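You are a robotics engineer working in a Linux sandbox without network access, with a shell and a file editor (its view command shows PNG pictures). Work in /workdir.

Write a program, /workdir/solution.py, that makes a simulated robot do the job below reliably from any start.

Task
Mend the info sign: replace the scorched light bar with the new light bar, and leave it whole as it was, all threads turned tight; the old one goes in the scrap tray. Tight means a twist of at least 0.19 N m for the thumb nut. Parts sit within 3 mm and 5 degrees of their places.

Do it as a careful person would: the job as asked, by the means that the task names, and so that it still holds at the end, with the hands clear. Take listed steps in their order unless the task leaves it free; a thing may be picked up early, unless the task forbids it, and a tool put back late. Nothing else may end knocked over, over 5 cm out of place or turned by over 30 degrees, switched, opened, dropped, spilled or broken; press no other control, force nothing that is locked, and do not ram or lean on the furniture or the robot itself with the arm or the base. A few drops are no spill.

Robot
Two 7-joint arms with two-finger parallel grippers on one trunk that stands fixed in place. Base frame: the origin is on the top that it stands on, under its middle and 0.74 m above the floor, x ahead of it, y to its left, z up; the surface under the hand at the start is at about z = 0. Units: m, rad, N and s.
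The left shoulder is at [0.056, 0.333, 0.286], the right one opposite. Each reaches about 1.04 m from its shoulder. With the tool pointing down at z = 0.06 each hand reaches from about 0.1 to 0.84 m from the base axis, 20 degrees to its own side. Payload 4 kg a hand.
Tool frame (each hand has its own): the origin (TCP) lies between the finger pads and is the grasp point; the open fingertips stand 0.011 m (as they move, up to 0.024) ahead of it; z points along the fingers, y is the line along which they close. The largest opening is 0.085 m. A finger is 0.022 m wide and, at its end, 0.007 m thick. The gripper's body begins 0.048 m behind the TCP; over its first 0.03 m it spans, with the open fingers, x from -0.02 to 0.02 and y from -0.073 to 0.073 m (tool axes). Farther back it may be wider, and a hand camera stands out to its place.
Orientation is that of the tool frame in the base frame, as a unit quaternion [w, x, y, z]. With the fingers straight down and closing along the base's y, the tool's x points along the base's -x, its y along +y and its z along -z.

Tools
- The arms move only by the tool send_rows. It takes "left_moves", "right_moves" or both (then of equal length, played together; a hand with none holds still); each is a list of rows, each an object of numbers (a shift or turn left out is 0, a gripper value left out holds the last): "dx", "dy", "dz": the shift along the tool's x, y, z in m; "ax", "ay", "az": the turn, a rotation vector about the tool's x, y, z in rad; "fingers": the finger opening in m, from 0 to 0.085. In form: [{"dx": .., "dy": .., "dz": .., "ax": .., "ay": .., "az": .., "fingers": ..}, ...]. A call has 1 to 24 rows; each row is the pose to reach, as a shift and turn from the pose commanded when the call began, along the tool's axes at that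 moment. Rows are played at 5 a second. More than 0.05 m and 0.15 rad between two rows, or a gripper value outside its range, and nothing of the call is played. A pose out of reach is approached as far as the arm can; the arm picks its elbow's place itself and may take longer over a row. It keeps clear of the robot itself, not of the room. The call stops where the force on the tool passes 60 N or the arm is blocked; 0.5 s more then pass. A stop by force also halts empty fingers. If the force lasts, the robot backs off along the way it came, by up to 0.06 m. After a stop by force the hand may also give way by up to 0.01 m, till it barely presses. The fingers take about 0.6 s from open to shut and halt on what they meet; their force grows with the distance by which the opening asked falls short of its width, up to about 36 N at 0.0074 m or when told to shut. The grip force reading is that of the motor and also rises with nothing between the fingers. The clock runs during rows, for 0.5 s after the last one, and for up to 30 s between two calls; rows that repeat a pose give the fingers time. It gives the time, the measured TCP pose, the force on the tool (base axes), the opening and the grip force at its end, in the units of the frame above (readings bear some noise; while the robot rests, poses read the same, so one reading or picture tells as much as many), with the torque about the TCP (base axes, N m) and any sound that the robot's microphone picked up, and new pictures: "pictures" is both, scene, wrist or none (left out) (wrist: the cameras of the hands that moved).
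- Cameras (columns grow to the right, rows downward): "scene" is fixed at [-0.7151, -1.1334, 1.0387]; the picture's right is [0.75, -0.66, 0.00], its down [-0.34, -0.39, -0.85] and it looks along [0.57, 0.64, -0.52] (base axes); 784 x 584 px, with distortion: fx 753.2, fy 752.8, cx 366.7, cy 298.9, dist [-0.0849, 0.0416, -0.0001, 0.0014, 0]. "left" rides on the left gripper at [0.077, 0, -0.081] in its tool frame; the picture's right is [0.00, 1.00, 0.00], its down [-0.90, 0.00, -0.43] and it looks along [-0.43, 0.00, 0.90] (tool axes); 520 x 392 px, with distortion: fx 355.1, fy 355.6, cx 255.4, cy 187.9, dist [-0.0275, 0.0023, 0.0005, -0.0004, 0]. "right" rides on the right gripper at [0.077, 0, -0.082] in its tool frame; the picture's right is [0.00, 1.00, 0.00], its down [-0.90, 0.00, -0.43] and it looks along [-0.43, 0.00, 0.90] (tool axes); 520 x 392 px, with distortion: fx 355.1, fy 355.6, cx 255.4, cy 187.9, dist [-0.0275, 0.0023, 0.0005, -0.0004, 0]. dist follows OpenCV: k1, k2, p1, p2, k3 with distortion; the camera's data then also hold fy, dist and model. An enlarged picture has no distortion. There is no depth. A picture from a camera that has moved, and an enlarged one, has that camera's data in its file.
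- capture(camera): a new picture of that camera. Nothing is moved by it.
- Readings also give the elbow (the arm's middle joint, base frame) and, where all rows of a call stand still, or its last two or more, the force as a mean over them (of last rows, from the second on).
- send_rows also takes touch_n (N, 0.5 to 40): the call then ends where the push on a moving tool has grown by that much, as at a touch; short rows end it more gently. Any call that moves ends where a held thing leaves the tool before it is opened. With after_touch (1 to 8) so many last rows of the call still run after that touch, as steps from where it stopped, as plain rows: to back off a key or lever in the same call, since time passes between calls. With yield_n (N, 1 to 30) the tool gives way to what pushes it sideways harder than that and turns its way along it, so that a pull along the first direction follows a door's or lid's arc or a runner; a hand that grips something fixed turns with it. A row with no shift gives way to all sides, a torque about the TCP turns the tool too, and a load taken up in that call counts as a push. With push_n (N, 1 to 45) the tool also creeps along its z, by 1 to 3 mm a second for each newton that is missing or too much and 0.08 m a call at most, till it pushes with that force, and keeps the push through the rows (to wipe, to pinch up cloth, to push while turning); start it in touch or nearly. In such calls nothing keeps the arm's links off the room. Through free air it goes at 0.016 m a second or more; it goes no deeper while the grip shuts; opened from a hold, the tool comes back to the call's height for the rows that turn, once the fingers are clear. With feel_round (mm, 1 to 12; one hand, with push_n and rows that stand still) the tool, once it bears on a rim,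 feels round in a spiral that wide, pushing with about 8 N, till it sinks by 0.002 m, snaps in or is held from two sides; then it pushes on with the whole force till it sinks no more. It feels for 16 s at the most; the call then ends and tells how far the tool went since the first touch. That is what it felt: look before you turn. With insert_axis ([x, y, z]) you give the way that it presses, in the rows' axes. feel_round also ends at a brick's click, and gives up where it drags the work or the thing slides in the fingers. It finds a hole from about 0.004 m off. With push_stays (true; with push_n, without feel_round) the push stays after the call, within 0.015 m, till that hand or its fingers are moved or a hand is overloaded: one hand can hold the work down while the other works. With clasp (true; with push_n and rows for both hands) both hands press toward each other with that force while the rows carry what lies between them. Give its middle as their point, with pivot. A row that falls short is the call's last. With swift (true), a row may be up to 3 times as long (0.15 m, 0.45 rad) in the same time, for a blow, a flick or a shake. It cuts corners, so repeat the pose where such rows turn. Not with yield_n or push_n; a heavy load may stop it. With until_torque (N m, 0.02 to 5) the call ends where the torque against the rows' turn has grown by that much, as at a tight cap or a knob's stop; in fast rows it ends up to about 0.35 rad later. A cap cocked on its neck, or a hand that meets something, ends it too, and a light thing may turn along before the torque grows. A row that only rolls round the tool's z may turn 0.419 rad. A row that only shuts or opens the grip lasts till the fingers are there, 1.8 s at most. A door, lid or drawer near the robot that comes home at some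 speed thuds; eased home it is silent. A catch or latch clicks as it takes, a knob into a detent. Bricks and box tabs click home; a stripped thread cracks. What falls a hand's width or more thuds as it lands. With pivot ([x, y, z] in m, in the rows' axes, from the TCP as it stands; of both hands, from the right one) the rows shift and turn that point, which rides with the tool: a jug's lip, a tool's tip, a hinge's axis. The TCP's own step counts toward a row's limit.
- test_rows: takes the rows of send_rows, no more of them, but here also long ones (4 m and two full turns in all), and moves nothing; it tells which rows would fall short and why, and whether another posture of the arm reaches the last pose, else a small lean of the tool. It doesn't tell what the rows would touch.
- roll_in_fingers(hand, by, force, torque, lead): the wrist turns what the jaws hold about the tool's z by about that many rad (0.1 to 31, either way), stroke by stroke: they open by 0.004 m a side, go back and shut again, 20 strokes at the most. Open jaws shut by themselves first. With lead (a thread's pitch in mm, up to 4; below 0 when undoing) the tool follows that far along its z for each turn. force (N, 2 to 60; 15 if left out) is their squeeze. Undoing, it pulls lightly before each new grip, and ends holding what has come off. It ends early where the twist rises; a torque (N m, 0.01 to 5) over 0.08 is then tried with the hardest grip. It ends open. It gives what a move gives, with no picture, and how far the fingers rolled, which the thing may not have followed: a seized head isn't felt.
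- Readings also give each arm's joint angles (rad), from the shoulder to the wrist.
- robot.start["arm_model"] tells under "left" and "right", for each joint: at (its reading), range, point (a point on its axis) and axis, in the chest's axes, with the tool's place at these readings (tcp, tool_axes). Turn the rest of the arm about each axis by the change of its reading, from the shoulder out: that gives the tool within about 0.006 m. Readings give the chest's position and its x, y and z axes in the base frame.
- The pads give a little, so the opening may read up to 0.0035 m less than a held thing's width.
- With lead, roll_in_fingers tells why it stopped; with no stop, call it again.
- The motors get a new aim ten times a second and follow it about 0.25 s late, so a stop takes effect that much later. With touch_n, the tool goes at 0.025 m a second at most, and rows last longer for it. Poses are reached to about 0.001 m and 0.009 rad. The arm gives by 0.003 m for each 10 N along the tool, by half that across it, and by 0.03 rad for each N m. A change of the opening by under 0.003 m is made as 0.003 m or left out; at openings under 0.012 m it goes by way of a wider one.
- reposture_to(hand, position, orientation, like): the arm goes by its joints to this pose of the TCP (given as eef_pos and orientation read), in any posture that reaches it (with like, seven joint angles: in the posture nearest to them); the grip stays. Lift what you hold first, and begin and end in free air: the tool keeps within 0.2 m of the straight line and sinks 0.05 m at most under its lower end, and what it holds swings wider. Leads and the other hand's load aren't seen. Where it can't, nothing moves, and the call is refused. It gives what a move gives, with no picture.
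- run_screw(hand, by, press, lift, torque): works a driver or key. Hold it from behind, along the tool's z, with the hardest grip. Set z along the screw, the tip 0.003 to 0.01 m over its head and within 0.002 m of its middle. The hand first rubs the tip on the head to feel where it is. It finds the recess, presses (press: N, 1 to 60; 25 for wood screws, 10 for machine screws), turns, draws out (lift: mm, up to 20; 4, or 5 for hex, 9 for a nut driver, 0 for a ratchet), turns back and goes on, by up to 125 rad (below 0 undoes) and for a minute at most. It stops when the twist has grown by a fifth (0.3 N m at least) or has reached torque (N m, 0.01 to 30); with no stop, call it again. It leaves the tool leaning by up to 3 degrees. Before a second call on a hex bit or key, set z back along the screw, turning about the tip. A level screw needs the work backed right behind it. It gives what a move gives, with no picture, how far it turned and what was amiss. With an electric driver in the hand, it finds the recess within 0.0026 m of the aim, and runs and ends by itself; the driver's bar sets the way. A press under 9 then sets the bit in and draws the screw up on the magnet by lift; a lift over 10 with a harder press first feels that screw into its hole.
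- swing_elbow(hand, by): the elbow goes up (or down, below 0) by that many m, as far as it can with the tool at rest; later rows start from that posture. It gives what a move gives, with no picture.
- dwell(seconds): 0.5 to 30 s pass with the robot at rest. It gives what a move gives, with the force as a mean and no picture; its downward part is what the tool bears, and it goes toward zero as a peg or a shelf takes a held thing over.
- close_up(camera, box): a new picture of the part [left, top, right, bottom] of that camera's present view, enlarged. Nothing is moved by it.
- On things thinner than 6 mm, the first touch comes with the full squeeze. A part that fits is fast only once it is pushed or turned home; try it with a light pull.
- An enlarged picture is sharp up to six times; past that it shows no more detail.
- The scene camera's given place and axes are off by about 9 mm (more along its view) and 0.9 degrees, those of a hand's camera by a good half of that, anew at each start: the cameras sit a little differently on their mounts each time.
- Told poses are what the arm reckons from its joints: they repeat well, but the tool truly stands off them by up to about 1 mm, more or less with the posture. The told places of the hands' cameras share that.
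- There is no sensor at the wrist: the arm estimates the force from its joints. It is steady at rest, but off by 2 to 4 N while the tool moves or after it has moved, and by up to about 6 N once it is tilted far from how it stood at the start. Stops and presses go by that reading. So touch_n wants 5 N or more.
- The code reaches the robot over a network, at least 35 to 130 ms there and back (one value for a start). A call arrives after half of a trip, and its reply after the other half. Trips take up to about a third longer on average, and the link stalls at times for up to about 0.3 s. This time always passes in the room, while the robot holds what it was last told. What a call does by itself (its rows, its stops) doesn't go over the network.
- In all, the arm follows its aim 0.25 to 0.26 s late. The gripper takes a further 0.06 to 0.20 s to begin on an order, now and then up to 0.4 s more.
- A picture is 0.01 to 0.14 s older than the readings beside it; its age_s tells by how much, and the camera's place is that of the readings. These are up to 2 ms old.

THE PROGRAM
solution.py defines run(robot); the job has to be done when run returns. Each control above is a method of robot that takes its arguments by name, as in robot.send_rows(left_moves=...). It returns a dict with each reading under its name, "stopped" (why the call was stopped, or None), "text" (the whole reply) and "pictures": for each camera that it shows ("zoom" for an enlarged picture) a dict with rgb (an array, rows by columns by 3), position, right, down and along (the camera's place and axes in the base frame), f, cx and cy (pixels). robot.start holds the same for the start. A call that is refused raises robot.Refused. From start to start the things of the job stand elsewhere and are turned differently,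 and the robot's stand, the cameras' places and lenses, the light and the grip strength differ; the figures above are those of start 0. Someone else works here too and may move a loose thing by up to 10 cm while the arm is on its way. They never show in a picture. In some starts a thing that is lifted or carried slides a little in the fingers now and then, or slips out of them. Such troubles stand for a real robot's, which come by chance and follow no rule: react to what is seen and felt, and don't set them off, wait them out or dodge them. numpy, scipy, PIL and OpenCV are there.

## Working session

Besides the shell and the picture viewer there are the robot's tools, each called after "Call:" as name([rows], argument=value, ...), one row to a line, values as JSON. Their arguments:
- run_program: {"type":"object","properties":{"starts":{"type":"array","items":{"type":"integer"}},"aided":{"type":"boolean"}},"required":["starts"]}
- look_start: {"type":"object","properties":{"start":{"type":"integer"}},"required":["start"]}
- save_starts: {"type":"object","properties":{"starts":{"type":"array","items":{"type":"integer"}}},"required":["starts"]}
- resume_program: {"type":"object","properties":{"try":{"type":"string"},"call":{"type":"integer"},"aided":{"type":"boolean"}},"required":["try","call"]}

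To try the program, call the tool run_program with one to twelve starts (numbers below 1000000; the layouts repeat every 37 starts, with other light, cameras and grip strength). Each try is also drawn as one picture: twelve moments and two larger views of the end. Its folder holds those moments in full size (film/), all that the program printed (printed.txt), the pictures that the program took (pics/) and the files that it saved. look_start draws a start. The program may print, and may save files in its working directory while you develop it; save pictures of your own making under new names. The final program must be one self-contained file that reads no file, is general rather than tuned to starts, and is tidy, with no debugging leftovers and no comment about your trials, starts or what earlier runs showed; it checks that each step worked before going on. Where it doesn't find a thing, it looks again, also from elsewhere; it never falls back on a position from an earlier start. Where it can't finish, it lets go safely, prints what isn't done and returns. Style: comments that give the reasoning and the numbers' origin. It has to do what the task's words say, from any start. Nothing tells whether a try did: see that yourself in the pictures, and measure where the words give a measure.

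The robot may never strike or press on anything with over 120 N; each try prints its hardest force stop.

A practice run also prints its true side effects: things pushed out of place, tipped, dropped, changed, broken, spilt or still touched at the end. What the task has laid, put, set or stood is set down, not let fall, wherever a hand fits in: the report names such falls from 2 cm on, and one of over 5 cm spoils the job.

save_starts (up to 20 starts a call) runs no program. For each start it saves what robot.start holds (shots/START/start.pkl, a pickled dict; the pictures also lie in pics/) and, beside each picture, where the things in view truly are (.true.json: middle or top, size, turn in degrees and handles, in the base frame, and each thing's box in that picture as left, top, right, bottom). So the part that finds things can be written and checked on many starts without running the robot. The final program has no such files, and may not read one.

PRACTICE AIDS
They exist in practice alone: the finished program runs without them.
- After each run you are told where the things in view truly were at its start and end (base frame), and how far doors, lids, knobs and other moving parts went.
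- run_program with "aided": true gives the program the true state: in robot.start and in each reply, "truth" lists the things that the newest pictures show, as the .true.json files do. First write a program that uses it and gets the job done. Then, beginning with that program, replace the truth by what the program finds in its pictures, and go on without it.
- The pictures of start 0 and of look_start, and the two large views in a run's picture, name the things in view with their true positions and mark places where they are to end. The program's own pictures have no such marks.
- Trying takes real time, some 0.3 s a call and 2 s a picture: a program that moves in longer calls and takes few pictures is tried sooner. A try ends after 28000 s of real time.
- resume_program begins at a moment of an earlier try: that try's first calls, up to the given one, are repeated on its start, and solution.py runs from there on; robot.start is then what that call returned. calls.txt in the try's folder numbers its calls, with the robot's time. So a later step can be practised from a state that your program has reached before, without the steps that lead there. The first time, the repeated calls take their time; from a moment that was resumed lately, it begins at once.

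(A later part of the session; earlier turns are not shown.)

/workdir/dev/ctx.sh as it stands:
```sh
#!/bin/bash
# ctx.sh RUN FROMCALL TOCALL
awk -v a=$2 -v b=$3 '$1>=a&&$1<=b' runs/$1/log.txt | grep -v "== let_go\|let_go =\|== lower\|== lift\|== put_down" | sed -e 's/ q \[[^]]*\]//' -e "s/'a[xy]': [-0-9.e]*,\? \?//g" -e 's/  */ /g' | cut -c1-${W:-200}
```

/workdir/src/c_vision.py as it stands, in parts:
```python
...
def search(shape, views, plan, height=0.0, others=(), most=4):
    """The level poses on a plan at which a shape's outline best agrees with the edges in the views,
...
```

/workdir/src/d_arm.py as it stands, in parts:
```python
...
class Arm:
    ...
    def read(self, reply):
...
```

```bash
cd /workdir; grep -n -E 'OFFSET|TAKEN|TROUBLE|####|is_loose =|lower =|twist_borne =|STOP' runs/046_start63/log.txt | sed -e 's/ q \[[^]]*\]//' | cut -c1-250; cat runs/046_start63/printed.txt
```

```text
1: 330    0.0 #### step 14 cpu 1
17: 338  702.9 OFFSET (1.2, 0, 0)
31: 349  721.0     L send 13x{'dy': 0.0002, 'dz': 0.025} {'touch_n': 6} -> (348.6 -173.8 88.3 | -0.46 0.10 -127.64) F [ 0.9 -0.1  2.8] Tz 0.05 w 0.0248 STOP stopped in row 4 (left hand): the force on the tool changed by as much as was asked; the comm
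32: 349  721.0    lower = 0.0091
37: 352  729.3    is_loose = 1.0
39: 354  742.0     L send 3x{} {'push_n': 5, 'feel_round': 3} -> (348.6 -171.1 85.6 | -0.10 -0.21 -127.54) F [-2.2 -1.   2.2] Tz -0.01 w 0.0248 STOP stopped in row 3 (left hand): it sank and bears again, or is held from two sides; the commanded pose 
45: 358  751.1    is_loose = 0.0
46: 358  751.1 TAKEN (1.2, 0, 0)
71: 375  777.8    is_loose = 1.0
83: 383  792.4     L send 14x{'dx': 0.0002, 'dy': -0.0002, 'dz': 0.0262} {'touch_n': 6} -> (322.2 -270.3 34.3 | 0.38 -0.43 171.17) F [-0.3  0.4  1.5] Tz 0.03 w 0.0248 STOP stopped in row 10 (left hand): the force on the tool changed by as much as was
84: 383  792.4    lower = 0.0003
107: 397  807.4 OFFSET (0, 1.8, 0)
120: 407  816.5     L send 14x{'dx': 0.0002, 'dy': -0.0001, 'dz': 0.0263} {'touch_n': 6} -> (351.2 -172.0 88.2 | 0.16 -0.20 -127.69) F [ 0.4 -2.1  1.6] Tz 0.08 w 0.0248 STOP stopped in row 5 (left hand): the force on the tool changed by as much as wa
121: 407  816.5    lower = 0.0092
126: 410  824.8    is_loose = 1.0
128: 412  835.3     L send 3x{} {'push_n': 5, 'feel_round': 3} -> (348.5 -170.9 85.0 | 0.52 -0.51 -128.20) F [-0.7 -1.2  2.4] Tz 0.01 w 0.0248 STOP stopped in row 3 (left hand): it sank and bears again, or is held from two sides; the commanded pose i
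134: 416  844.4    is_loose = 0.0
135: 416  844.4 TAKEN (0, 1.8, 0)
160: 433  870.9    is_loose = 1.0
172: 441  883.0     L send 14x{'dx': 0.0001, 'dz': 0.0277} {'touch_n': 6} -> (320.4 -270.4 34.1 | 0.07 -0.14 -143.75) F [ 0.5 -1.5  4.3] Tz -0.14 w 0.0248 STOP stopped in row 9 (left hand): the force on the tool changed by as much as was asked; the c
173: 441  883.0    lower = -0.0
196: 455  897.2 OFFSET (-2.5, 0, 0)
209: 465  906.3     L send 13x{'dx': 0.0002, 'dz': 0.0256} {'touch_n': 6} -> (349.9 -167.9 88.0 | 0.06 -0.41 -128.05) F [-0.5  0.2  0.9] Tz -0.13 w 0.024 STOP stopped in row 4 (left hand): the force on the tool changed by as much as was asked; the co
210: 465  906.3    lower = 0.0091
216: 469  915.4    is_loose = 0.0
217: 469  915.4 TAKEN (-2.5, 0, 0)
243: 487  942.8    is_loose = 1.0
255: 495  955.2     L send 14x{'dx': 0.0001, 'dy': -0.0001, 'dz': 0.027} {'touch_n': 6} -> (320.7 -271.2 34.4 | 0.18 -0.18 -144.11) F [ 0.3 -0.8  1.9] Tz -0.06 w 0.0248 STOP stopped in row 10 (left hand): the force on the tool changed by as much as w
256: 495  955.2    lower = 0.0001
279: 509  967.4 OFFSET (0, -1.0, 0)
292: 519  976.4     L send 14x{'dy': -0.0001, 'dz': 0.026} {'touch_n': 6} -> (347.7 -170.6 84.7 | 0.26 0.00 -128.20) F [-0.7 -1.9  3.3] Tz 0.16 w 0.0248 STOP stopped in row 4 (left hand): the force on the tool changed by as much as was asked; the com
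293: 519  976.4    lower = 0.006
299: 523  985.5    is_loose = 0.0
300: 523  985.5 TAKEN (0, -1.0, 0)
326: 541 1012.5    is_loose = 1.0
338: 549 1024.8     L send 14x{'dx': 0.0001, 'dz': 0.0277} {'touch_n': 6} -> (320.8 -270.8 33.9 | 0.11 -0.04 -143.75) F [-0.2  0.1  1.9] Tz 0.2 w 0.024 STOP stopped in row 10 (left hand): the force on the tool changed by as much as was asked; the com
339: 549 1024.8    lower = 0.0
362: 563 1037.1 OFFSET (-1.2, 1.2, 0)
375: 573 1046.3     L send 14x{'dx': -0.0002, 'dz': 0.0265} {'touch_n': 6} -> (349.9 -171.3 87.7 | 0.10 0.46 -127.69) F [-0.2 -0.5  1.1] Tz -0.08 w 0.0248 STOP stopped in row 5 (left hand): the force on the tool changed by as much as was asked; the c
376: 573 1046.3    lower = 0.0091
381: 576 1054.6    is_loose = 1.0
383: 578 1065.3     L send 3x{} {'push_n': 5, 'feel_round': 3} -> (346.9 -170.0 84.6 | 0.31 -0.15 -128.05) F [-0.3 -1.9  3.5] Tz 0.07 w 0.0248 STOP stopped in row 3 (left hand): it sank and bears again, or is held from two sides; the commanded pose i
389: 582 1074.5    is_loose = 0.0
390: 582 1074.5 TAKEN (-1.2, 1.2, 0)
415: 599 1099.1    is_loose = 1.0
427: 607 1112.2     L send 14x{'dx': 0.0002, 'dy': -0.0002, 'dz': 0.0271} {'touch_n': 6} -> (322.0 -270.5 33.7 | 0.38 -0.43 170.94) F [-1.   0.2  2.4] Tz -0.17 w 0.0248 STOP stopped in row 9 (left hand): the force on the tool changed by as much as wa
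428: 607 1112.2    lower = -0.0001
451: 621 1126.4 OFFSET (2, -2, 0)
464: 631 1135.4     L send 14x{'dx': 0.0002, 'dz': 0.0265} {'touch_n': 6} -> (344.4 -170.6 88.0 | -0.10 -0.46 -127.69) F [ 0.6 -1.   2. ] Tz 0.13 w 0.0248 STOP stopped in row 4 (left hand): the force on the tool changed by as much as was asked; the c
465: 631 1135.4    lower = 0.0092
470: 634 1143.8    is_loose = 1.0
472: 636 1154.8     L send 3x{} {'push_n': 5, 'feel_round': 3} -> (346.8 -169.3 84.9 | 0.21 -0.10 -128.05) F [-1.  -0.5  1.3] Tz -0.01 w 0.0248 STOP stopped in row 3 (left hand): it sank and bears again, or is held from two sides; the commanded pose 
478: 640 1163.9    is_loose = 0.0
479: 640 1163.9 TAKEN (2, -2, 0)
504: 657 1189.0    is_loose = 1.0
516: 665 1203.4     L send 14x{'dx': 0.0002, 'dy': -0.0003, 'dz': 0.0272} {'touch_n': 6} -> (321.3 -271.2 34.1 | 0.61 -0.41 171.17) F [-1.9 -1.3  0.6] Tz 0.04 w 0.0248 STOP stopped in row 10 (left hand): the force on the tool changed by as much as wa
517: 665 1203.4    lower = 0.0004
554: 690 1239.4     L send 14x{'dz': 0.0261} {'touch_n': 6} -> (346.7 -169.5 84.7 | -0.20 -0.16 -128.05) F [0.5 0.7 1.5] Tz 0.04 w 0.0248 STOP stopped in row 5 (left hand): the force on the tool changed by as much as was asked; the commanded pose now
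555: 690 1239.4    lower = 0.0065
561: 694 1248.5    is_loose = 0.0
581: 714 1333.0     L send 10x{'az': 4.0, 'dz': 0.0005} {'until_torque': 0.4} -> (345.9 -169.1 79.5 | 0.02 0.16 104.29) F [-0.5  0.   0.1] Tz -0.31 w 0.0244 STOP stopped in row 7 (left hand): the torque grew by the amount asked; the commanded pose is
597: 728 1346.3    twist_borne = 0.4675
605: 734 1350.3 #### step 15 cpu 6
635: 753 1372.5     L send 13x{'dx': -0.0003, 'dz': 0.0252} {'touch_n': 6} -> (490.0 82.5 84.7 | -0.04 0.65 -97.54) F [-1.   0.8  1.5] Tz -0.04 w 0.024 STOP stopped in row 6 (left hand): the force on the tool changed by as much as was asked; the comm
636: 753 1372.5    lower = 0.0053
642: 757 1381.7    is_loose = 0.0
662: 777 1462.2     L send 10x{'az': 4.0, 'dz': 0.0004} {'until_torque': 0.4} -> (489.2 86.3 85.2 | -0.25 0.07 159.02) F [0.3 0.3 4. ] Tz -0.01 w 0.0 STOP stopped in row 6 (left hand): the force on the tool passed its limit at 113 N (the readings are
670: 784 1470.2     L send 1x{'az': 0.09}  -> (487.0 85.5 85.2 | -0.11 0.47 -115.99) F [ 1.4 -1.9  0.6] Tz -0.03 w 0.0 STOP stopped in row 1 (left hand): the held thing left the tool; the commanded pose is now the measured one TEXT ['stops so far: 1,
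678: 791 1475.7    twist_borne = -0.0275
680: 792 1478.6 TROUBLE the nut is no longer on its stud
718: 824 1554.2 TROUBLE the left arm fell short of its aim
748: 848 1626.4     R send 10x{'az': -4.0, 'dz': -0.0006}  -> (487.8 84.6 84.3 | 0.51 -0.27 -18.30) F [-2.1 -0.3  4.6] Tz -0.08 w 0.0 STOP stopped in row 10 (right hand): the held thing left the tool; the commanded pose is now the measured one TEXT [
750: 849 1631.9 TROUBLE the nut is no longer on its stud
796: 889 1737.8 TROUBLE the right arm fell short of its aim
819: 906 1779.9     L send 10x{'az': -4.0, 'dz': -0.0006}  -> (486.0 84.1 85.2 | 0.07 -0.32 -114.34) F [ 0.1 -0.8  1.4] Tz 0.21 w 0.0 STOP stopped in row 10 (left hand): the held thing left the tool; the commanded pose is now the measured one TEXT ['
821: 907 1785.0 TROUBLE the nut is no longer on its stud
861: 941 1865.2 TROUBLE the left arm fell short of its aim
Setback: the nut is no longer on its stud.
Setback: the left arm fell short of its aim.
Setback: the nut is no longer on its stud.
Setback: the right arm fell short of its aim.
Setback: the nut is no longer on its stud.
Setback: the left arm fell short of its aim.
Not done: screw a thumb nut tight; clear the hands.
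```

```bash
cd /workdir && sed -n '605,720p' runs/046_start63/log.txt | sed -e 's/ q \[[^]]*\]//' -e 's/  */ /g' | cut -c1-330
```

```text
 734 1350.3 #### step 15 cpu 6
 734 1350.3 == screw_on thumb nut
 734 1350.3 == plan_strokes thumb nut
 734 1350.3 plan_strokes = left 0.5787 4.5787
 734 1350.3 == start_thread left thumb nut 
 734 1350.3 == choose thumb nut 
 734 1350.3 choose = 0.1906 left (-0.0 -0.0 33.5 | 0.00 -0.00 90.00) (488.4 84.0 45.7 | -0.14 0.04 150.50)
 734 1350.3 == close_in left thumb nut 
 735 1352.4 L swin {'by': 0.3} -> (346.3 -168.9 179.4 | -0.01 0.34 177.71) F [-1. -1.9 1.1] Tz 0.07 w 0.0852 TEXT ['left hand out of reach, approached as far as the arm can: row 1']
 736 1355.6 L repo -> (319.8 130.4 133.5 | -0.04 -0.11 -134.97) F [-0.4 -0.9 -0.1] Tz 0.03 w 0.0852 
 737 1355.6 measure thumb nut (319.9 129.9 0.0 | -0.00 -0.00 135.04) d [-0.41 0.48 0.02 -0. -0. -0. ] s0.98 n55 fits 1 TRUE [321. 129.] z0 y-92.0 t0
 738 1356.7 L send 2x{'dx': -0.0001, 'dy': 0.0005, 'dz': 0.065, 'ax': -0.0008, 'ay': 0.0018, 'az': -0.0002} -> (319.9 130.2 68.2 | -0.30 -0.12 -134.97) F [ 0.4 -0.8 1.1] Tz 0.01 w 0.0852 
 739 1356.7 measure thumb nut (319.9 130.0 0.0 | -0.00 0.00 135.04) d [ 0.1 -0.03 0.02 -0. 0. -0. ] s0.98 n55 fits 1 TRUE [321. 129.] z0 y-92.0 t0
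 740 1358.2 L send 1x{'fingers': 0.037} -> (319.9 130.1 68.7 | -0.15 -0.06 -134.97) F [ 0.5 -0.6 1.2] Tz 0.0 w 0.0368 
 741 1360.2 L send 1x{'dy': 0.0002, 'dz': 0.0352, 'ax': -0.0026, 'ay': 0.0011, 'az': -0.0002} {'touch_n': 8} -> (320.2 130.2 33.5 | -0.02 0.26 -134.87) F [0. 0.5 0.6] Tz 0.11 w 0.0368 
 742 1361.4 L send 1x{'fingers': 0.0} -> (320.1 130.2 33.5 | -0.02 0.26 -134.87) F [-0.3 0.6 0.6] Tz -0.02 w 0.024 
 742 1361.4 == lift left thumb nut
 743 1362.6 L send 1x{'dx': 0.0001, 'dz': -0.017} {'touch_n': 8} -> (320.5 130.0 51.0 | -0.02 0.26 -134.87) F [-0.5 -0.7 -2.3] Tz -0.16 w 0.024 
 743 1362.6 == lower left sign
 744 1363.7 L send 2x{'dx': 0.0003, 'dz': -0.0675} -> (320.0 130.2 118.4 | 0.09 0.21 -134.87) F [-0.1 -0.6 -1.4] Tz -0.11 w 0.024 
 745 1366.0 L repo -> (488.6 84.2 123.7 | 0.04 0.57 -97.38) F [-0.6 0. -0.8] Tz 0.04 w 0.024 
 746 1366.0 check_hold thumb nut (487.4 85.3 90.1 | -0.32 0.06 172.52) d [ 1.32 -1.04 -0.11 -0. 0. 0. ] s1.00 n32 fits 1 TRUE [488. 84.] z90 y-52.0 t1
 746 1366.0 measure sign (417.6 -42.5 -0.3 | 0.00 -0.01 -119.54) d [ 0.09 0.6 -0.32 0. -0.01 -0.04] s0.89 n38 fits 1 TRUE [417. -43.] z0 y-120.0 t0
 747 1367.6 L send 1x{'dx': -0.0012, 'dy': 0.0011, 'dz': 0.0234, 'ax': -0.0004, 'ay': -0.0036, 'az': 0.0032} {'touch_n': 8} -> (489.9 83.0 100.8 | 0.39 0.27 -97.54) F [-1.3 -0.8 0.3] Tz -0.15 w 0.024 
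 748 1367.6 check_hold thumb nut (489.0 83.9 67.2 | -0.01 0.41 172.36) d [-0.07 -0.02 -0.04 0. -0. 0. ] s0.97 n30 fits 1 TRUE [490. 83.] z67 y-52.0 t1
 748 1367.6 measure sign (417.2 -42.4 -0.2 | 0.02 -0.01 -119.54) d [ 0.18 0.23 -0.24 0.02 -0.01 -0.04] s0.90 n39 fits 1 TRUE [417. -43.] z0 y-120.0 t0
 749 1368.5 L send 1x{'dy': -0.0004, 'dz': 0.0044, 'ax': 0.0056, 'ay': 0.0017, 'az': 0.0004} -> (488.8 82.7 97.2 | -0.42 0.22 -97.54) F [-0.4 -0.7 0.1] Tz -0.1 w 0.024 
 750 1369.3 L send 1x{'dx': 0.0004, 'dy': 0.0007, 'dz': 0.0028, 'ax': -0.0085, 'ay': 0.0027, 'az': 0.0004} -> (489.6 83.3 93.7 | 0.39 0.27 -98.03) F [-1.1 -0.2 -0.4] Tz -0.07 w 0.024 
 751 1370.0 L send 1x{'dx': -0.0003, 'dz': 0.0013, 'ax': 0.0056, 'ay': 0.0017, 'az': -0.0081} -> (489.3 83.4 92.3 | -0.04 0.65 -97.54) F [-1.2 -0.1 0.1] Tz -0.01 w 0.024 
 752 1370.8 L send 1x{'dx': -0.0003, 'dy': 0.0003, 'dz': 0.0019, 'ax': -0.0019, 'ay': -0.0049, 'az': 0.0004} -> (489.7 83.1 89.6 | -0.04 0.65 -97.54) F [-1.3 0.7 0.5] Tz 0.14 w 0.024 
 753 1372.5 L send 13x{'dx': -0.0003, 'dz': 0.0252} {'touch_n': 6} -> (490.0 82.5 84.7 | -0.04 0.65 -97.54) F [-1. 0.8 1.5] Tz -0.04 w 0.024 STOP stopped in row 6 (left hand): the force on the tool changed by as much as was asked; the commanded pose now li 
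 753 1372.5 lower = 0.0053
 754 1379.1 L send 10x{'az': 4.0} {'push_n': 6} -> (489.9 82.4 84.3 | 0.01 -0.36 33.24) F [-2.2 0.1 3.5] Tz 0.02 w 0.024 
 755 1379.9 L repo -> (489.9 82.4 84.3 | 0.01 -0.36 33.24) F [-0.9 -0.6 -0.1] Tz 0.01 w 0.024 
 755 1379.9 == is_loose left
 756 1380.9 L send 2x{'dz': -0.0025} -> (489.9 82.5 84.3 | 0.01 -0.36 33.24) F [ 0.5 -1.7 -8.3] Tz 0.03 w 0.024 
 757 1381.7 L send 1x{'dz': 0.0025} -> (489.9 82.5 84.3 | 0.01 -0.36 33.24) F [-1.4 -0.3 -2.1] Tz 0.03 w 0.024 
 757 1381.7 is_loose = 0.0
 758 1382.7 L send 1x{'fingers': 0.037} -> (490.0 82.4 84.4 | 0.01 -0.36 33.24) F [-0.8 -0.9 -0.6] Tz -0.04 w 0.0368 
 759 1383.4 L send 1x{'dx': 0.0005, 'dy': 0.0022, 'dz': -0.0002, 'ax': -0.0003, 'ay': 0.0039, 'az': 0.0015} -> (488.3 84.2 84.3 | 0.01 -0.36 33.24) F [-0.4 -1.2 -0.5] Tz 0.0 w 0.0372 
 760 1388.0 L send 13x{'az': -3.9985, 'fingers': 0.0} -> (489.7 83.5 85.1 | 0.49 0.03 -97.54) F [ 1.9 -1.7 0.6] Tz -0.07 w 0.0248 
 761 1391.9 L send 10x{'az': 4.0, 'dz': 0.0006} {'until_torque': 0.4} -> (488.9 82.9 84.6 | -0.24 -0.41 33.35) F [ 0.8 -1.3 2. ] Tz 0.0 w 0.0248 
 762 1397.2 L send 13x{'az': -3.9965, 'fingers': 0.0} -> (489.2 83.9 83.6 | 0.08 0.09 -97.87) F [ 2.6 -0.7 0.2] Tz -0.1 w 0.0248 
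 763 1400.7 L send 10x{'az': 4.0, 'dz': 0.0006} {'until_torque': 0.4} -> (487.7 83.6 83.5 | -0.06 -0.22 32.88) F [-2.5 -2.6 -1.5] Tz -0.06 w 0.0248 
 764 1405.8 L send 13x{'az': -4.0048, 'fingers': 0.0} -> (488.0 83.4 83.4 | 0.16 0.01 -97.62) F [-0.1 -0.5 -0.3] Tz -0.11 w 0.0244 
 765 1409.8 L send 10x{'az': 4.0, 'dz': 0.0006} {'until_torque': 0.4} -> (488.7 84.2 82.9 | -0.10 -0.33 32.99) F [-1.9 -1.2 0.7] Tz -0.04 w 0.0244 
 766 1414.7 L send 13x{'az': -4.0029, 'fingers': 0.0} -> (488.2 84.3 82.7 | -0.01 0.16 -97.38) F [-0.2 -0.6 -0.5] Tz 0.01 w 0.0248 
 767 1418.3 L send 10x{'az': 4.0, 'dz': 0.0006} {'until_torque': 0.4} -> (487.5 83.9 82.0 | -0.03 -0.11 32.88) F [-3.8 -1.4 0.7] Tz 0.05 w 0.0248 
 768 1424.3 L send 13x{'az': -4.0048, 'fingers': 0.0} -> (487.6 83.9 82.3 | -0.01 0.16 -96.89) F [-1.8 -0.1 -0.7] Tz -0.04 w 0.0248 
 769 1427.8 L send 10x{'az': 4.0, 'dz': 0.0006} {'until_torque': 0.4} -> (487.9 84.0 81.7 | -0.10 -0.33 33.35) F [-3.8 -0.5 -0.7] Tz -0.02 w 0.0248 
 770 1432.7 L send 13x{'az': -3.9965, 'fingers': 0.0} -> (487.8 83.7 81.2 | -0.17 0.15 -97.38) F [-2.7 0.4 -0.1] Tz -0.15 w 0.0244 
 771 1437.0 L send 10x{'az': 4.0, 'dz': 0.0006} {'until_torque': 0.4} -> (488.4 84.4 80.6 | -0.07 -0.22 33.35) F [-2.3 -0.6 -0.3] Tz 0.03 w 0.0244 
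 772 1442.1 L send 13x{'az': -3.9965, 'fingers': 0.0} -> (487.6 83.4 81.2 | 0.00 -0.00 -97.70) F [-2.7 -0.6 1.1] Tz 0.03 w 0.0248 
 773 1445.6 L send 10x{'az': 4.0, 'dz': 0.0006} {'until_torque': 0.4} -> (488.6 84.4 80.4 | -0.13 -0.44 33.35) F [-1.2 0.9 1.5] Tz 0.13 w 0.0248 
 774 1450.9 L send 13x{'az': -3.9965, 'fingers': 0.0} -> (487.8 84.2 80.2 | 0.00 -0.00 -97.54) F [-1.6 0.7 0.3] Tz -0.01 w 0.0244 
 775 1454.4 L send 10x{'az': 4.0, 'dz': 0.0006} {'until_torque': 0.4} -> (488.0 84.3 79.7 | -0.17 -0.19 32.99) F [-2.7 -1.8 0.5] Tz -0.02 w 0.0244 
 776 1459.7 L send 13x{'az': -4.0029, 'fingers': 0.0} -> (487.8 84.4 79.6 | 0.16 0.01 -97.54) F [-1.2 -0.7 -0.9] Tz 0.18 w 0.0248 
 777 1462.2 L send 10x{'az': 4.0, 'dz': 0.0004} {'until_torque': 0.4} -> (489.2 86.3 85.2 | -0.25 0.07 159.02) F [0.3 0.3 4. ] Tz -0.01 w 0.0 STOP stopped in row 6 (left hand): the force on the tool passed its limit at 113 N (the readings are from after the TEXT ['stops so far: 1, the hardest at 113 N']
 777 1462.2 == twist_borne left thumb nut 
 778 1464.7 L send 6x{'az': -1.8033} -> (487.3 85.2 84.5 | 0.14 0.33 -96.81) F [-0.1 -2.2 -0.6] Tz 0.12 w 0.0368 TEXT ['stops so far: 1, the hardest at 113 N']
 779 1465.5 L send 1x{'az': 0.06} -> (486.9 85.1 84.1 | 0.04 0.41 -100.55) F [ 0.5 -1.5 0.3] Tz -0.04 w 0.0368 TEXT ['stops so far: 1, the hardest at 113 N']
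 780 1466.3 L send 1x{'az': 0.06} -> (486.5 85.0 83.7 | 0.03 0.41 -104.29) F [-0.2 -1.9 0.6] Tz 0.06 w 0.0368 TEXT ['stops so far: 1, the hardest at 113 N']
 781 1467.0 L send 1x{'az': 0.06} -> (486.7 85.2 83.6 | 0.02 0.41 -107.41) F [-0.1 -1.3 0.7] Tz 0.06 w 0.0368 TEXT ['stops so far: 1, the hardest at 113 N']
 782 1467.8 L send 1x{'az': 0.06} -> (486.7 84.9 83.6 | 0.01 0.41 -111.10) F [-0.3 -0.4 -0.2] Tz 0.01 w 0.0368 TEXT ['stops so far: 1, the hardest at 113 N']
 783 1468.9 L send 1x{'fingers': 0.0} -> (487.3 84.7 85.2 | 0.10 0.35 -111.10) F [-0.1 -0.8 2.4] Tz 0.0 w 0.0 TEXT ['stops so far: 1, the hardest at 113 N']
 784 1470.2 L send 1x{'az': 0.09} -> (487.0 85.5 85.2 | -0.11 0.47 -115.99) F [ 1.4 -1.9 0.6] Tz -0.03 w 0.0 STOP stopped in row 1 (left hand): the held thing left the tool; the commanded pose is now the measured one TEXT ['stops so far: 1, the hardest at 113 N']
 785 1471.0 L send 1x{'az': 0.09} -> (487.0 85.7 85.3 | -0.19 0.37 -121.18) F [ 0.8 -0.6 -0.1] Tz 0.02 w 0.0 TEXT ['stops so far: 1, the hardest at 113 N']
 786 1471.8 L send 1x{'az': 0.09} -> (486.9 85.2 85.3 | -0.20 0.36 -126.25) F [ 0.3 -0.5 -0.2] Tz -0.11 w 0.0 TEXT ['stops so far: 1, the hardest at 113 N']
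 787 1472.5 L send 1x{'az': 0.09} -> (487.1 85.3 85.3 | -0.17 0.45 -131.74) F [ 0.3 0.6 -0.8] Tz -0.15 w 0.0 TEXT ['stops so far: 1, the hardest at 113 N']
 788 1473.3 L send 1x{'az': 0.09} -> (486.7 84.9 85.2 | -0.23 0.34 -136.67) F [-0.2 0.8 -0.5] Tz -0.13 w 0.0 TEXT ['stops so far: 1, the hardest at 113 N']
 789 1474.1 L send 1x{'az': 0.09} -> (487.0 85.1 85.3 | -0.21 0.44 -141.72) F [-0.6 0.2 -0.3] Tz -0.08 w 0.0 TEXT ['stops so far: 1, the hardest at 113 N']
 790 1474.8 L send 1x{'az': 0.09} -> (487.2 85.2 85.3 | -0.23 0.43 -146.90) F [-0.6 -0.2 -0.4] Tz -0.09 w 0.0 TEXT ['stops so far: 1, the hardest at 113 N']
 791 1475.7 L send 1x{'az': 0.09} -> (487.5 85.2 85.4 | -0.17 0.28 -152.23) F [-0.8 -1.1 -0.9] Tz -0.03 w 0.0 TEXT ['stops so far: 1, the hardest at 113 N']
 791 1475.7 twist_borne = -0.0275
 792 1478.6 L send 6x{'az': -0.9525, 'fingers': 0.0} -> (487.1 85.1 85.3 | 0.22 0.42 -97.38) F [-0.4 0.5 0.1] Tz -0.01 w 0.0 TEXT ['stops so far: 1, the hardest at 113 N']
 792 1478.6 TROUBLE the nut is no longer on its stud
 793 1479.8 L send 1x{'fingers': 0.008} -> (487.2 85.1 85.7 | 0.22 0.42 -97.38) F [0.2 0.3 1.3] Tz -0.01 w 0.008 TEXT ['stops so far: 1, the hardest at 113 N']
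 794 1480.6 L send 1x{'dx': 0.0002, 'dy': 0.0001, 'dz': -0.0234} -> (487.1 85.5 108.7 | 0.22 0.42 -97.38) F [-0.9 -0.7 -1.2] Tz 0.06 w 0.008 TEXT ['stops so far: 1, the hardest at 113 N']
 795 1482.1 L send 1x{'fingers': 0.085} -> (487.2 85.6 108.6 | 0.22 0.42 -97.38) F [-0.9 -0.7 -1.2] Tz 0.06 w 0.0848 TEXT ['stops so far: 1, the hardest at 113 N']
 795 1482.1 == find thumb nut
 796 1484.8 L swin {'by': 0.3} -> (487.6 85.5 108.9 | 0.22 0.42 -97.38) F [-2.1 -0.2 -0.8] Tz -0.04 w 0.0848 TEXT ['left hand out of reach, approached as far as the arm can: row 1', 'stops so far: 1, the hardest at 113 N']
 797 1490.6 L repo -> (441.2 21.4 229.6 | 2.04 -0.83 147.12) F [-0.1 -0.4 0.3] Tz 0.09 w 0.0848 TEXT ['stops so far: 1, the hardest at 113 N']
 798 1496.4 L repo -> (379.9 5.9 360.7 | -0.11 0.03 34.19) F [-0.6 -0.9 -3.1] Tz -0.04 w 0.0848 TEXT ['stops so far: 1, the hardest at 113 N']
 800 1499.8 L repo -> (480.2 -52.7 359.8 | 0.16 0.01 85.38) F [-0.1 -0.7 -1.3] Tz 0.01 w 0.0848 TEXT ['stops so far: 1, the hardest at 113 N']
 802 1506.2 L repo -> (588.5 172.1 360.0 | 0.26 0.02 -137.18) F [-2. -2.1 -0.8] Tz -0.09 w 0.0848 TEXT ['stops so far: 1, the hardest at 113 N']
 803 1506.2 == identify thumb nut 
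 803 1506.2 guesses (486.6 85.3 46.8 | 0.00 -0.00 0.00) s0.99 n165 (686.7 -34.2 13.8 | -0.00 0.00 0.00) s0.44 n131 (720.3 -139.8 10.1 | -0.00 0.00 0.00) s0.35 n165 (705.9 26.5 13.5 | -0.00 0.00 0.00) s0.34 n165
 804 1513.0 L repo -> (539.5 106.7 278.3 | -0.26 0.00 128.56) F [2.4 0.6 1. ] Tz 0.08 w 0.0848 TEXT ['stops so far: 1, the hardest at 113 N']
 805 1518.0 L repo -> (457.4 65.4 200.6 | -0.03 -0.11 34.55) F [1.5 0.5 0.4] Tz 0.09 w 0.0848 TEXT ['stops so far: 1, the hardest at 113 N']
 807 1521.0 L repo -> (464.6 442.0 333.9 | 0.26 -0.39 84.49) F [ 0.1 -1.9 -1.2] Tz -0.07 w 0.0848 TEXT ['stops so far: 1, the hardest at 113 N']
 808 1524.0 L repo -> (199.9 620.4 450.1 | -0.30 0.12 133.48) F [1.3 0. 0.1] Tz -0.14 w 0.0848 TEXT ['stops so far: 1, the hardest at 113 N']
 809 1527.0 R repo -> (532.1 -425.1 352.1 | 0.37 1.28 94.13) F [-0.6 -1. 1.8] Tz -0.05 w 0.0852 TEXT ['stops so far: 1, the hardest at 113 N']
 810 1530.0 R repo -> (515.6 65.9 199.8 | 0.29 0.21 145.45) F [-0.1 -1.5 0.4] Tz -0.1 w 0.0852 TEXT ['stops so far: 1, the hardest at 113 N']
 812 1532.2 R repo -> (537.1 68.4 145.3 | 0.31 -19.72 161.76) F [-2.2 1.3 3.7] Tz 0.09 w 0.0852 TEXT ['stops so far: 1, the hardest at 113 N']
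 814 1535.2 R repo -> (554.0 -429.8 341.7 | 0.14 -9.95 114.60) F [-0.5 0.8 1.9] Tz -0.08 w 0.0852 TEXT ['stops so far: 1, the hardest at 113 N']
 815 1538.0 R repo -> (199.5 -619.6 449.8 | -0.10 0.06 65.60) F [ 0.5 -1.7 0.1] Tz -0.12 w 0.0852 TEXT ['stops so far: 1, the hardest at 113 N']
 816 1541.0 L repo -> (458.3 474.4 285.3 | -1.47 -12.25 61.59) F [-1.5 0.6 0.1] Tz 0.0 w 0.0848 TEXT ['stops so far: 1, the hardest at 113 N']
 817 1543.7 L repo -> (436.1 101.5 146.2 | -0.03 -19.32 -17.99) F [2.7 0.8 0.2] Tz -0.03 w 0.0848 TEXT ['stops so far: 1, the hardest at 113 N']
 818 1543.7 top_brightness 0.99 [-0. -0. 1.]
 818 1543.7 top_brightness 0.70 [ 0. 0. -1.]
 818 1543.7 recognise_nut (487.2 84.6 45.4 | 0.00 -0.00 -0.00) tilt 0 z-axis [-0. -0. 1.] s0.94 n90 TRUE [487. 84.] z45 y-107.0 t0
 818 1543.7 == screw_on thumb nut
 818 1543.7 == unscrew thumb nut
 818 1543.7 == plan_strokes thumb nut
 818 1543.7 plan_strokes = left 0.5787 4.5787
 818 1543.7 == close_in left thumb nut 
 819 1546.6 L repo -> (487.5 85.2 178.9 | -0.11 0.03 33.24) F [ 0.3 -0.1 -0.6] Tz -0.19 w 0.0848 TEXT ['stops so far: 1, the hardest at 113 N']
 820 1546.6 measure sign (417.3 -39.8 -0.1 | 0.00 -0.01 -118.81) d [-2.06 -0.99 -0.13 0. -0.01 0.69] s0.99 n78 fits 1 TRUE [416. -42.] z0 y-119.0 t0
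 820 1546.6 measure thumb nut (487.2 85.5 44.8 | 0.00 0.00 -118.81) d [ 1.51 0.85 0. 0. 0. -0. ] s0.98 n55 fits 1 TRUE [487. 84.] z45 y-107.0 t0
 821 1551.7 L send 16x{'dx': 0.0001, 'dy': 0.0006, 'dz': 0.0656, 'ax': -0.0018, 'ay': 0.0016, 'az': 2.0751} -> (486.4 85.1 114.4 | -0.09 -0.08 -83.84) F [-0.3 -0.7 0.2] Tz 0.06 w 0.0848 TEXT ['stops so far: 1, the hardest at 113 N']
 822 1551.7 measure thumb nut (486.7 84.9 44.8 | 0.00 -0.00 -118.81) d [ 0.77 -0.15 -0.02 0. -0. 0. ] s1.00 n55 fits 1 TRUE [487. 84.] z45 y-107.0 t0
 823 1553.0 L send 1x{'fingers': 0.037} -> (486.2 85.0 114.5 | -0.09 -0.08 -83.84) F [-0.1 -0.6 -0.2] Tz -0.07 w 0.0376 TEXT ['stops so far: 1, the hardest at 113 N']
 824 1554.2 L send 1x{'dx': -0.0001, 'dy': 0.0005, 'dz': 0.0362, 'ax': -0.0015, 'ay': 0.0014, 'az': 0.0316} {'touch_n': 8} -> (484.9 84.9 102.4 | -0.16 0.01 -84.32) F [-0.4 -0.9 -0.3] Tz -0.03 w 0.0376 TEXT ['left hand out of reach, approached as far as the arm can: row 1 (row 1: joint 6, 7 at its end (1 is at the shoulder); sho
 824 1554.2 TROUBLE the left arm fell short of its aim
 825 1555.3 L send 1x{'fingers': 0.0456} -> (485.0 84.9 102.4 | 0.00 -0.00 -84.32) F [-0.3 -0.9 -0.3] Tz -0.03 w 0.0456 TEXT ['stops so far: 1, the hardest at 113 N']
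 826 1556.5 L send 1x{'fingers': 0.085} -> (485.0 84.9 102.4 | 0.00 -0.00 -84.32) F [-0.3 -0.9 -0.3] Tz -0.03 w 0.0852 TEXT ['stops so far: 1, the hardest at 113 N']
```

```bash
cd /workdir && grep -E '^ *(777|848|906) ' runs/046_start63/log.txt | head -5| cut -c1-600; grep -E '^ *777' runs/046_start63/calls.txt | cut -c1-1200; W=230 dev/ctx.sh 046_start63 843 849 | sed 's/TEXT.*//'; W=230 dev/ctx.sh 046_start63 902 907 | sed 's/TEXT.*//'; W=200 dev/ctx.sh 046_start63 712 728
```

```text
 777 1462.2     L send 10x{'az': 4.0, 'dz': 0.0004} {'until_torque': 0.4} -> (489.2 86.3 85.2 | -0.25 0.07 159.02) F [0.3 0.3 4. ] Tz -0.01 w 0.0 q [ 0.46  0.69 -0.09  1.65  0.08  0.81 -0.22] STOP stopped in row 6 (left hand): the force on the tool passed its limit at 113 N (the readings are from after the TEXT ['stops so far: 1, the hardest at 113 N']
 777 1462.2 == twist_borne left thumb nut 
 848 1626.4     R send 10x{'az': -4.0, 'dz': -0.0006}  -> (487.8 84.6 84.3 | 0.51 -0.27 -18.30) F [-2.1 -0.3  4.6] Tz -0.08 w 0.0 q [ 0.37  1.07 -0.92  1.21  0.84  1.23  1.54] STOP stopped in row 10 (right hand): the held thing left the tool; the commanded pose is now the measured one TEXT ['stops so far: 1, the hardest at 113 N']
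 906 1779.9     L send 10x{'az': -4.0, 'dz': -0.0006}  -> (486.0 84.1 85.2 | 0.07 -0.32 -114.34) F [ 0.1 -0.8  1.4] Tz 0.21 w 0.0 q [ 1.13  0.92  1.08  1.68 -0.9   1.12 -0.92] STOP stopped in row 10 (left hand): the held thing left the tool; the commanded pose is now the measured one TEXT ['stops so far: 1, the hardest at 113 N']
777 1462.2 s send_rows
 843 1604.5 R send 13x{'az': 4.0, 'fingers': 0.0} -> (487.1 83.9 79.7 | -0.29 -0.19 112.27) F [ 1.5 -0.5 1. ] Tz 0.04 w 0.0248 
 844 1608.5 R send 10x{'az': -4.0, 'dz': -0.0006} -> (487.4 83.3 81.0 | 0.15 -0.21 -18.89) F [-0.2 -1.7 1.3] Tz -0.39 w 0.0248 
 845 1613.7 R send 13x{'az': 4.0, 'fingers': 0.0} -> (487.0 83.7 80.3 | -0.44 -0.16 112.17) F [ 0.9 -0.7 1.2] Tz -0.02 w 0.0248 
 846 1617.5 R send 10x{'az': -4.0, 'dz': -0.0006} -> (487.7 83.4 81.6 | 0.04 -0.23 -19.23) F [-2.3 -2.5 1.6] Tz -0.59 w 0.0248 
 847 1622.7 R send 13x{'az': 4.0, 'fingers': 0.0} -> (486.8 84.3 81.0 | -0.25 -0.03 112.27) F [ 0.4 1.6 -0.4] Tz 0.03 w 0.0248 
 848 1626.4 R send 10x{'az': -4.0, 'dz': -0.0006} -> (487.8 84.6 84.3 | 0.51 -0.27 -18.30) F [-2.1 -0.3 4.6] Tz -0.08 w 0.0 STOP stopped in row 10 (right hand): the held thing left the tool; the commanded pose is now the measured 
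 849 1631.9 R send 13x{'az': 4.0, 'fingers': 0.0} -> (488.0 85.1 84.8 | -0.73 -0.35 112.27) F [-0.9 -0.8 2.6] Tz 0.04 w 0.0 
 849 1631.9 TROUBLE the nut is no longer on its stud
 902 1762.5 L send 10x{'az': -4.0, 'dz': -0.0006} -> (485.6 83.6 82.0 | -0.03 -0.26 -115.58) F [ 0.6 -1.8 1. ] Tz -0.59 w 0.0244 
 903 1767.7 L send 13x{'az': 4.0, 'fingers': 0.0} -> (486.4 84.7 81.4 | -0.08 0.24 15.87) F [ 0.9 -1.9 1.1] Tz -0.09 w 0.0248 
 904 1771.2 L send 10x{'az': -4.0, 'dz': -0.0006} -> (485.7 84.5 82.3 | 0.27 -0.44 -115.48) F [-0.7 -1.7 0.9] Tz -0.5 w 0.0244 
 905 1776.0 L send 13x{'az': 4.0, 'fingers': 0.0} -> (485.3 84.8 81.7 | 0.05 0.34 15.74) F [-0.1 -0.3 -0.6] Tz -0.04 w 0.0248 
 906 1779.9 L send 10x{'az': -4.0, 'dz': -0.0006} -> (486.0 84.1 85.2 | 0.07 -0.32 -114.34) F [ 0.1 -0.8 1.4] Tz 0.21 w 0.0 STOP stopped in row 10 (left hand): the held thing left the tool; the commanded pose is now the measured o
 907 1785.0 L send 13x{'az': 4.0, 'fingers': 0.0} -> (486.3 84.7 85.2 | -0.21 0.15 16.21) F [ 0.1 -1. -1.3] Tz 0.04 w 0.0 
 907 1785.0 TROUBLE the nut is no longer on its stud
 712 1325.2 L send 10x{'az': 4.0, 'dz': 0.0006} {'until_torque': 0.4} -> (345.7 -169.1 78.4 | -0.11 0.00 3.21) F [-2.6 -2.3 -0.1] Tz -0.02 w 0.0248 
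 713 1330.5 L send 13x{'az': -3.9945, 'fingers': 0.0} -> (345.9 -168.8 78.6 | 0.15 0.05 -127.54) F [-0.7 -1.4 0. ] Tz 0.1 w 0.0248 
 714 1333.0 L send 10x{'az': 4.0, 'dz': 0.0005} {'until_torque': 0.4} -> (345.9 -169.1 79.5 | 0.02 0.16 104.29) F [-0.5 0. 0.1] Tz -0.31 w 0.0244 STOP stopped in row 7 (left hand): the torque grew by 
 714 1333.0 == twist_borne left thumb nut 
 715 1335.9 L send 7x{'az': -2.2302} -> (346.0 -169.5 80.0 | 0.26 0.00 -127.28) F [0.2 0.2 0. ] Tz -0.04 w 0.0372 
 716 1336.7 L send 1x{'az': 0.06} -> (345.7 -169.5 79.0 | 0.15 0.06 -130.97) F [ 0. -0.4 0.6] Tz -0.12 w 0.0372 
 717 1337.5 L send 1x{'az': 0.06} -> (346.2 -169.3 79.3 | 0.19 0.17 -134.10) F [-0.9 -0.8 0.3] Tz 0.05 w 0.0372 
 718 1338.2 L send 1x{'az': 0.06} -> (345.8 -169.6 79.1 | 0.26 0.02 -137.80) F [-0.6 -1. 0.4] Tz 0.05 w 0.0372 
 719 1339.0 L send 1x{'az': 0.06} -> (345.9 -169.4 79.3 | 0.22 -0.08 -140.99) F [-0.9 -1.5 0.2] Tz 0.03 w 0.0372 
 720 1340.2 L send 1x{'fingers': 0.0} -> (345.9 -168.9 79.6 | 0.11 -0.04 -140.99) F [-1.7 0.1 0.4] Tz 0.01 w 0.0248 
 721 1340.9 L send 1x{'az': 0.09} -> (345.7 -169.0 79.7 | 0.00 -0.00 -145.45) F [-0.4 -0.7 0.9] Tz 0.45 w 0.0248 
 722 1341.7 L send 1x{'az': 0.09} -> (345.7 -169.0 79.8 | 0.03 0.11 -150.93) F [ 0. -0.4 0.5] Tz 0.17 w 0.0248 
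 723 1342.5 L send 1x{'az': 0.09} -> (345.7 -169.1 79.8 | 0.02 0.11 -156.23) F [-0.4 0.5 0.1] Tz 0.05 w 0.0248 
 724 1343.2 L send 1x{'az': 0.09} -> (346.0 -169.0 79.8 | 0.02 0.11 -161.36) F [ 1.1 0.1 -0.1] Tz 0.16 w 0.0244 
 725 1344.0 L send 1x{'az': 0.09} -> (346.1 -169.0 79.8 | 0.01 0.11 -166.11) F [ 1.1 -0.7 -0.3] Tz 0.39 w 0.0244 
 726 1344.8 L send 1x{'az': 0.09} -> (345.8 -169.0 79.8 | 0.01 0.11 -171.28) F [-0.1 -0.8 -0.1] Tz 0.49 w 0.0248 
 727 1345.5 L send 1x{'az': 0.09} -> (346.4 -168.9 79.4 | 0.01 0.23 -176.68) F [ 0.8 -0.3 0.1] Tz 0.17 w 0.0248 
 728 1346.3 L send 1x{'az': 0.09} -> (345.5 -169.0 79.6 | -0.12 0.23 177.82) F [-0.8 0.2 0.6] Tz 0.23 w 0.0248 
 728 1346.3 twist_borne = 0.4675
```

```bash
cd /workdir && cat > dev/tight.py <<'E'
"per tightening: tool z before and after the last stroke, rad rolled, z range in the twist test"
import re,glob,sys,numpy as np
def pose(l):
    m=re.search(r'-> \(([-\d.]+) ([-\d.]+) ([-\d.]+) \| ([-\d.]+) ([-\d.]+) ([-\d.]+)\) F \[([^\]]*)\] Tz ([-\d.]+) w ([\d.]+)',l)
    return [float(x) for x in m.groups()[:6]]+[float(m[7].split()[2]),float(m[8]),float(m[9])]
R=[]
for f in sorted(glob.glob(sys.argv[1]+'/log.txt')):
    t=open(f).read().split('\n')
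    for i,l in enumerate(t):
        if '== twist_borne' in l and 'until_torque' in t[i-1]:
            a,b=pose(t[i-2]),pose(t[i-1]); row=re.search(r'stopped in row (\d+)',t[i-1]); n=re.search(r'send (\d+)x',t[i-1])[1]
            j=i+1; zs=[]
            while 'twist_borne =' not in t[j] and j<i+20:
                if '->' in t[j]: zs.append(pose(t[j]))
                j+=1
            zs=np.array(zs)
            R.append((f.split('/')[1],t[i-1].split()[2],a[2],b[2],b[6],row and row[1],n,zs[5,2],zs[-1,2],zs[-1,6],t[j].split()[-1]))
for r in R: print('%-12s %s stroke z %.1f -> %.1f Fz %4.1f row %s/%s | test z %.1f -> %.1f Fz %4.1f twist %s'%r)
E
python dev/tight.py 'runs/04[4-6]*'
```

```text
044_start37  L stroke z 78.9 -> 79.4 Fz -0.5 row 6/10 | test z 78.8 -> 79.5 Fz  2.1 twist 0.545
044_start37  R stroke z 77.8 -> 79.1 Fz  2.2 row 6/6 | test z 78.6 -> 79.2 Fz  3.6 twist 0.6725
044_start40  L stroke z 78.6 -> 79.5 Fz  0.9 row 6/10 | test z 78.5 -> 79.2 Fz  2.3 twist 0.56
044_start40  R stroke z 78.6 -> 79.0 Fz  0.6 row 6/10 | test z 78.9 -> 79.8 Fz  2.6 twist 0.6325
044_start44  R stroke z 79.1 -> 79.4 Fz  0.6 row 6/10 | test z 79.3 -> 79.9 Fz  0.3 twist 0.3625
044_start44  L stroke z 79.3 -> 79.2 Fz  0.5 row 7/10 | test z 79.4 -> 79.5 Fz  1.6 twist 0.5525
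044_start47  L stroke z 79.2 -> 79.8 Fz  0.5 row 6/10 | test z 80.0 -> 79.8 Fz  2.4 twist 0.5125
044_start47  L stroke z 79.5 -> 79.5 Fz  1.5 row 7/10 | test z 79.7 -> 79.9 Fz  2.7 twist 0.53
044_start49  R stroke z 79.0 -> 79.7 Fz -2.1 row 7/10 | test z 79.1 -> 79.5 Fz -0.8 twist 0.5125
044_start49  L stroke z 79.6 -> 79.4 Fz  0.2 row 6/10 | test z 78.9 -> 79.5 Fz  1.3 twist 0.51
044_start51  R stroke z 80.5 -> 80.3 Fz -0.2 row 7/10 | test z 81.0 -> 80.7 Fz  1.6 twist 0.6
044_start51  L stroke z 79.9 -> 79.5 Fz  1.9 row 7/10 | test z 80.0 -> 79.8 Fz  1.4 twist 0.52
044_start52  L stroke z 78.8 -> 79.3 Fz  2.4 row 8/8 | test z 78.9 -> 79.3 Fz  2.7 twist 0.42
044_start52  L stroke z 79.0 -> 79.4 Fz -0.1 row 6/10 | test z 79.5 -> 79.3 Fz  0.1 twist 0.555
044_start53  L stroke z 78.1 -> 79.0 Fz  3.3 row 6/10 | test z 78.2 -> 79.4 Fz  5.4 twist 0.495
044_start53  L stroke z 78.9 -> 79.5 Fz  1.2 row 7/10 | test z 79.0 -> 79.6 Fz  3.5 twist 0.46
044_start55  L stroke z 79.0 -> 79.4 Fz  0.9 row 6/6 | test z 79.7 -> 79.6 Fz  1.8 twist 0.615
044_start55  L stroke z 79.2 -> 79.4 Fz  0.8 row 6/10 | test z 78.8 -> 79.7 Fz  0.7 twist 0.62
044_start56  L stroke z 79.2 -> 79.4 Fz -0.6 row 7/10 | test z 79.8 -> 79.8 Fz  0.4 twist 0.495
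044_start56  L stroke z 78.5 -> 79.0 Fz  0.5 row 6/10 | test z 78.3 -> 79.4 Fz  1.3 twist 0.72
044_start57  R stroke z 79.0 -> 79.5 Fz  0.1 row 7/10 | test z 79.7 -> 79.8 Fz  1.1 twist 0.4175
044_start57  L stroke z 79.5 -> 79.5 Fz  2.0 row 6/10 | test z 79.1 -> 79.2 Fz  1.9 twist 0.64
044_start59  L stroke z 78.9 -> 79.2 Fz  0.1 row 6/10 | test z 78.5 -> 79.6 Fz  4.8 twist 0.425
044_start59  L stroke z 78.8 -> 79.2 Fz  1.2 row 6/10 | test z 79.3 -> 79.7 Fz  3.8 twist 0.3875
045_start60  L stroke z 79.8 -> 80.0 Fz  0.0 row 7/10 | test z 80.2 -> 79.6 Fz -0.2 twist 0.53
045_start60  L stroke z 79.4 -> 79.8 Fz -0.5 row 6/10 | test z 79.2 -> 79.7 Fz -1.2 twist 0.4225
045_start61  L stroke z 79.2 -> 79.8 Fz  0.4 row 6/10 | test z 79.2 -> 79.7 Fz  0.0 twist 0.5675
045_start61  L stroke z 78.9 -> 79.5 Fz  0.8 row 7/10 | test z 78.7 -> 79.6 Fz  3.8 twist 0.4275
045_start63  L stroke z 79.7 -> 79.9 Fz  0.0 row 6/10 | test z 78.9 -> 79.7 Fz  3.8 twist 0.63
045_start63  L stroke z 78.2 -> 79.1 Fz  2.5 row 6/10 | test z 78.4 -> 79.4 Fz  2.9 twist 0.565
045_start64  R stroke z 78.5 -> 78.9 Fz  1.9 row 6/10 | test z 79.0 -> 79.0 Fz  1.2 twist 0.485
045_start64  L stroke z 78.8 -> 79.4 Fz -1.3 row 6/10 | test z 79.1 -> 79.5 Fz  0.0 twist 0.585
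045_start65  L stroke z 78.7 -> 78.9 Fz  2.6 row 6/10 | test z 78.7 -> 79.2 Fz  4.1 twist 0.4525
045_start65  R stroke z 79.0 -> 79.1 Fz  0.4 row 6/10 | test z 79.4 -> 79.9 Fz  2.6 twist 0.6
045_start66  L stroke z 77.6 -> 79.0 Fz -0.9 row 6/6 | test z 78.8 -> 78.9 Fz  0.0 twist 0.5275
045_start66  L stroke z 79.4 -> 78.9 Fz -0.5 row 6/10 | test z 78.6 -> 79.2 Fz -1.2 twist 0.4975
045_start67  L stroke z 78.3 -> 79.1 Fz  0.1 row 6/10 | test z 78.6 -> 79.6 Fz  3.4 twist 0.56
045_start67  R stroke z 78.5 -> 79.4 Fz -0.2 row 7/10 | test z 78.8 -> 79.3 Fz  3.4 twist 0.4125
045_start68  L stroke z 78.1 -> 79.0 Fz  0.0 row 7/10 | test z 79.0 -> 79.2 Fz  0.2 twist 0.4775
045_start68  L stroke z 78.6 -> 79.0 Fz  1.3 row 6/10 | test z 78.7 -> 79.0 Fz  2.6 twist 0.67
045_start69  L stroke z 78.8 -> 79.4 Fz  3.1 row 6/10 | test z 79.0 -> 79.7 Fz  3.7 twist 0.5775
045_start69  L stroke z 78.5 -> 78.9 Fz  1.0 row 6/10 | test z 78.3 -> 79.7 Fz  3.2 twist 0.6
045_start70  L stroke z 79.4 -> 79.4 Fz  3.3 row 7/10 | test z 80.1 -> 79.9 Fz  2.9 twist 0.4925
045_start70  R stroke z 78.4 -> 78.7 Fz  0.7 row 6/10 | test z 78.4 -> 79.3 Fz  1.8 twist 0.7
045_start71  R stroke z 79.2 -> 79.5 Fz  0.2 row 6/10 | test z 78.8 -> 79.6 Fz -0.3 twist 0.5575
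045_start71  L stroke z 78.8 -> 79.4 Fz  0.8 row 7/10 | test z 79.1 -> 79.3 Fz  4.1 twist 0.615
045_start72  L stroke z 78.9 -> 79.4 Fz  3.3 row 6/10 | test z 78.8 -> 79.5 Fz  5.0 twist 0.3875
045_start72  R stroke z 78.6 -> 79.1 Fz  0.0 row 6/6 | test z 78.8 -> 79.4 Fz  0.3 twist 0.815
046_start63  L stroke z 78.6 -> 79.5 Fz  0.1 row 7/10 | test z 79.6 -> 79.6 Fz  0.6 twist 0.4675
046_start63  L stroke z 79.6 -> 85.2 Fz  4.0 row 6/10 | test z 85.2 -> 85.4 Fz -0.9 twist -0.0275
```

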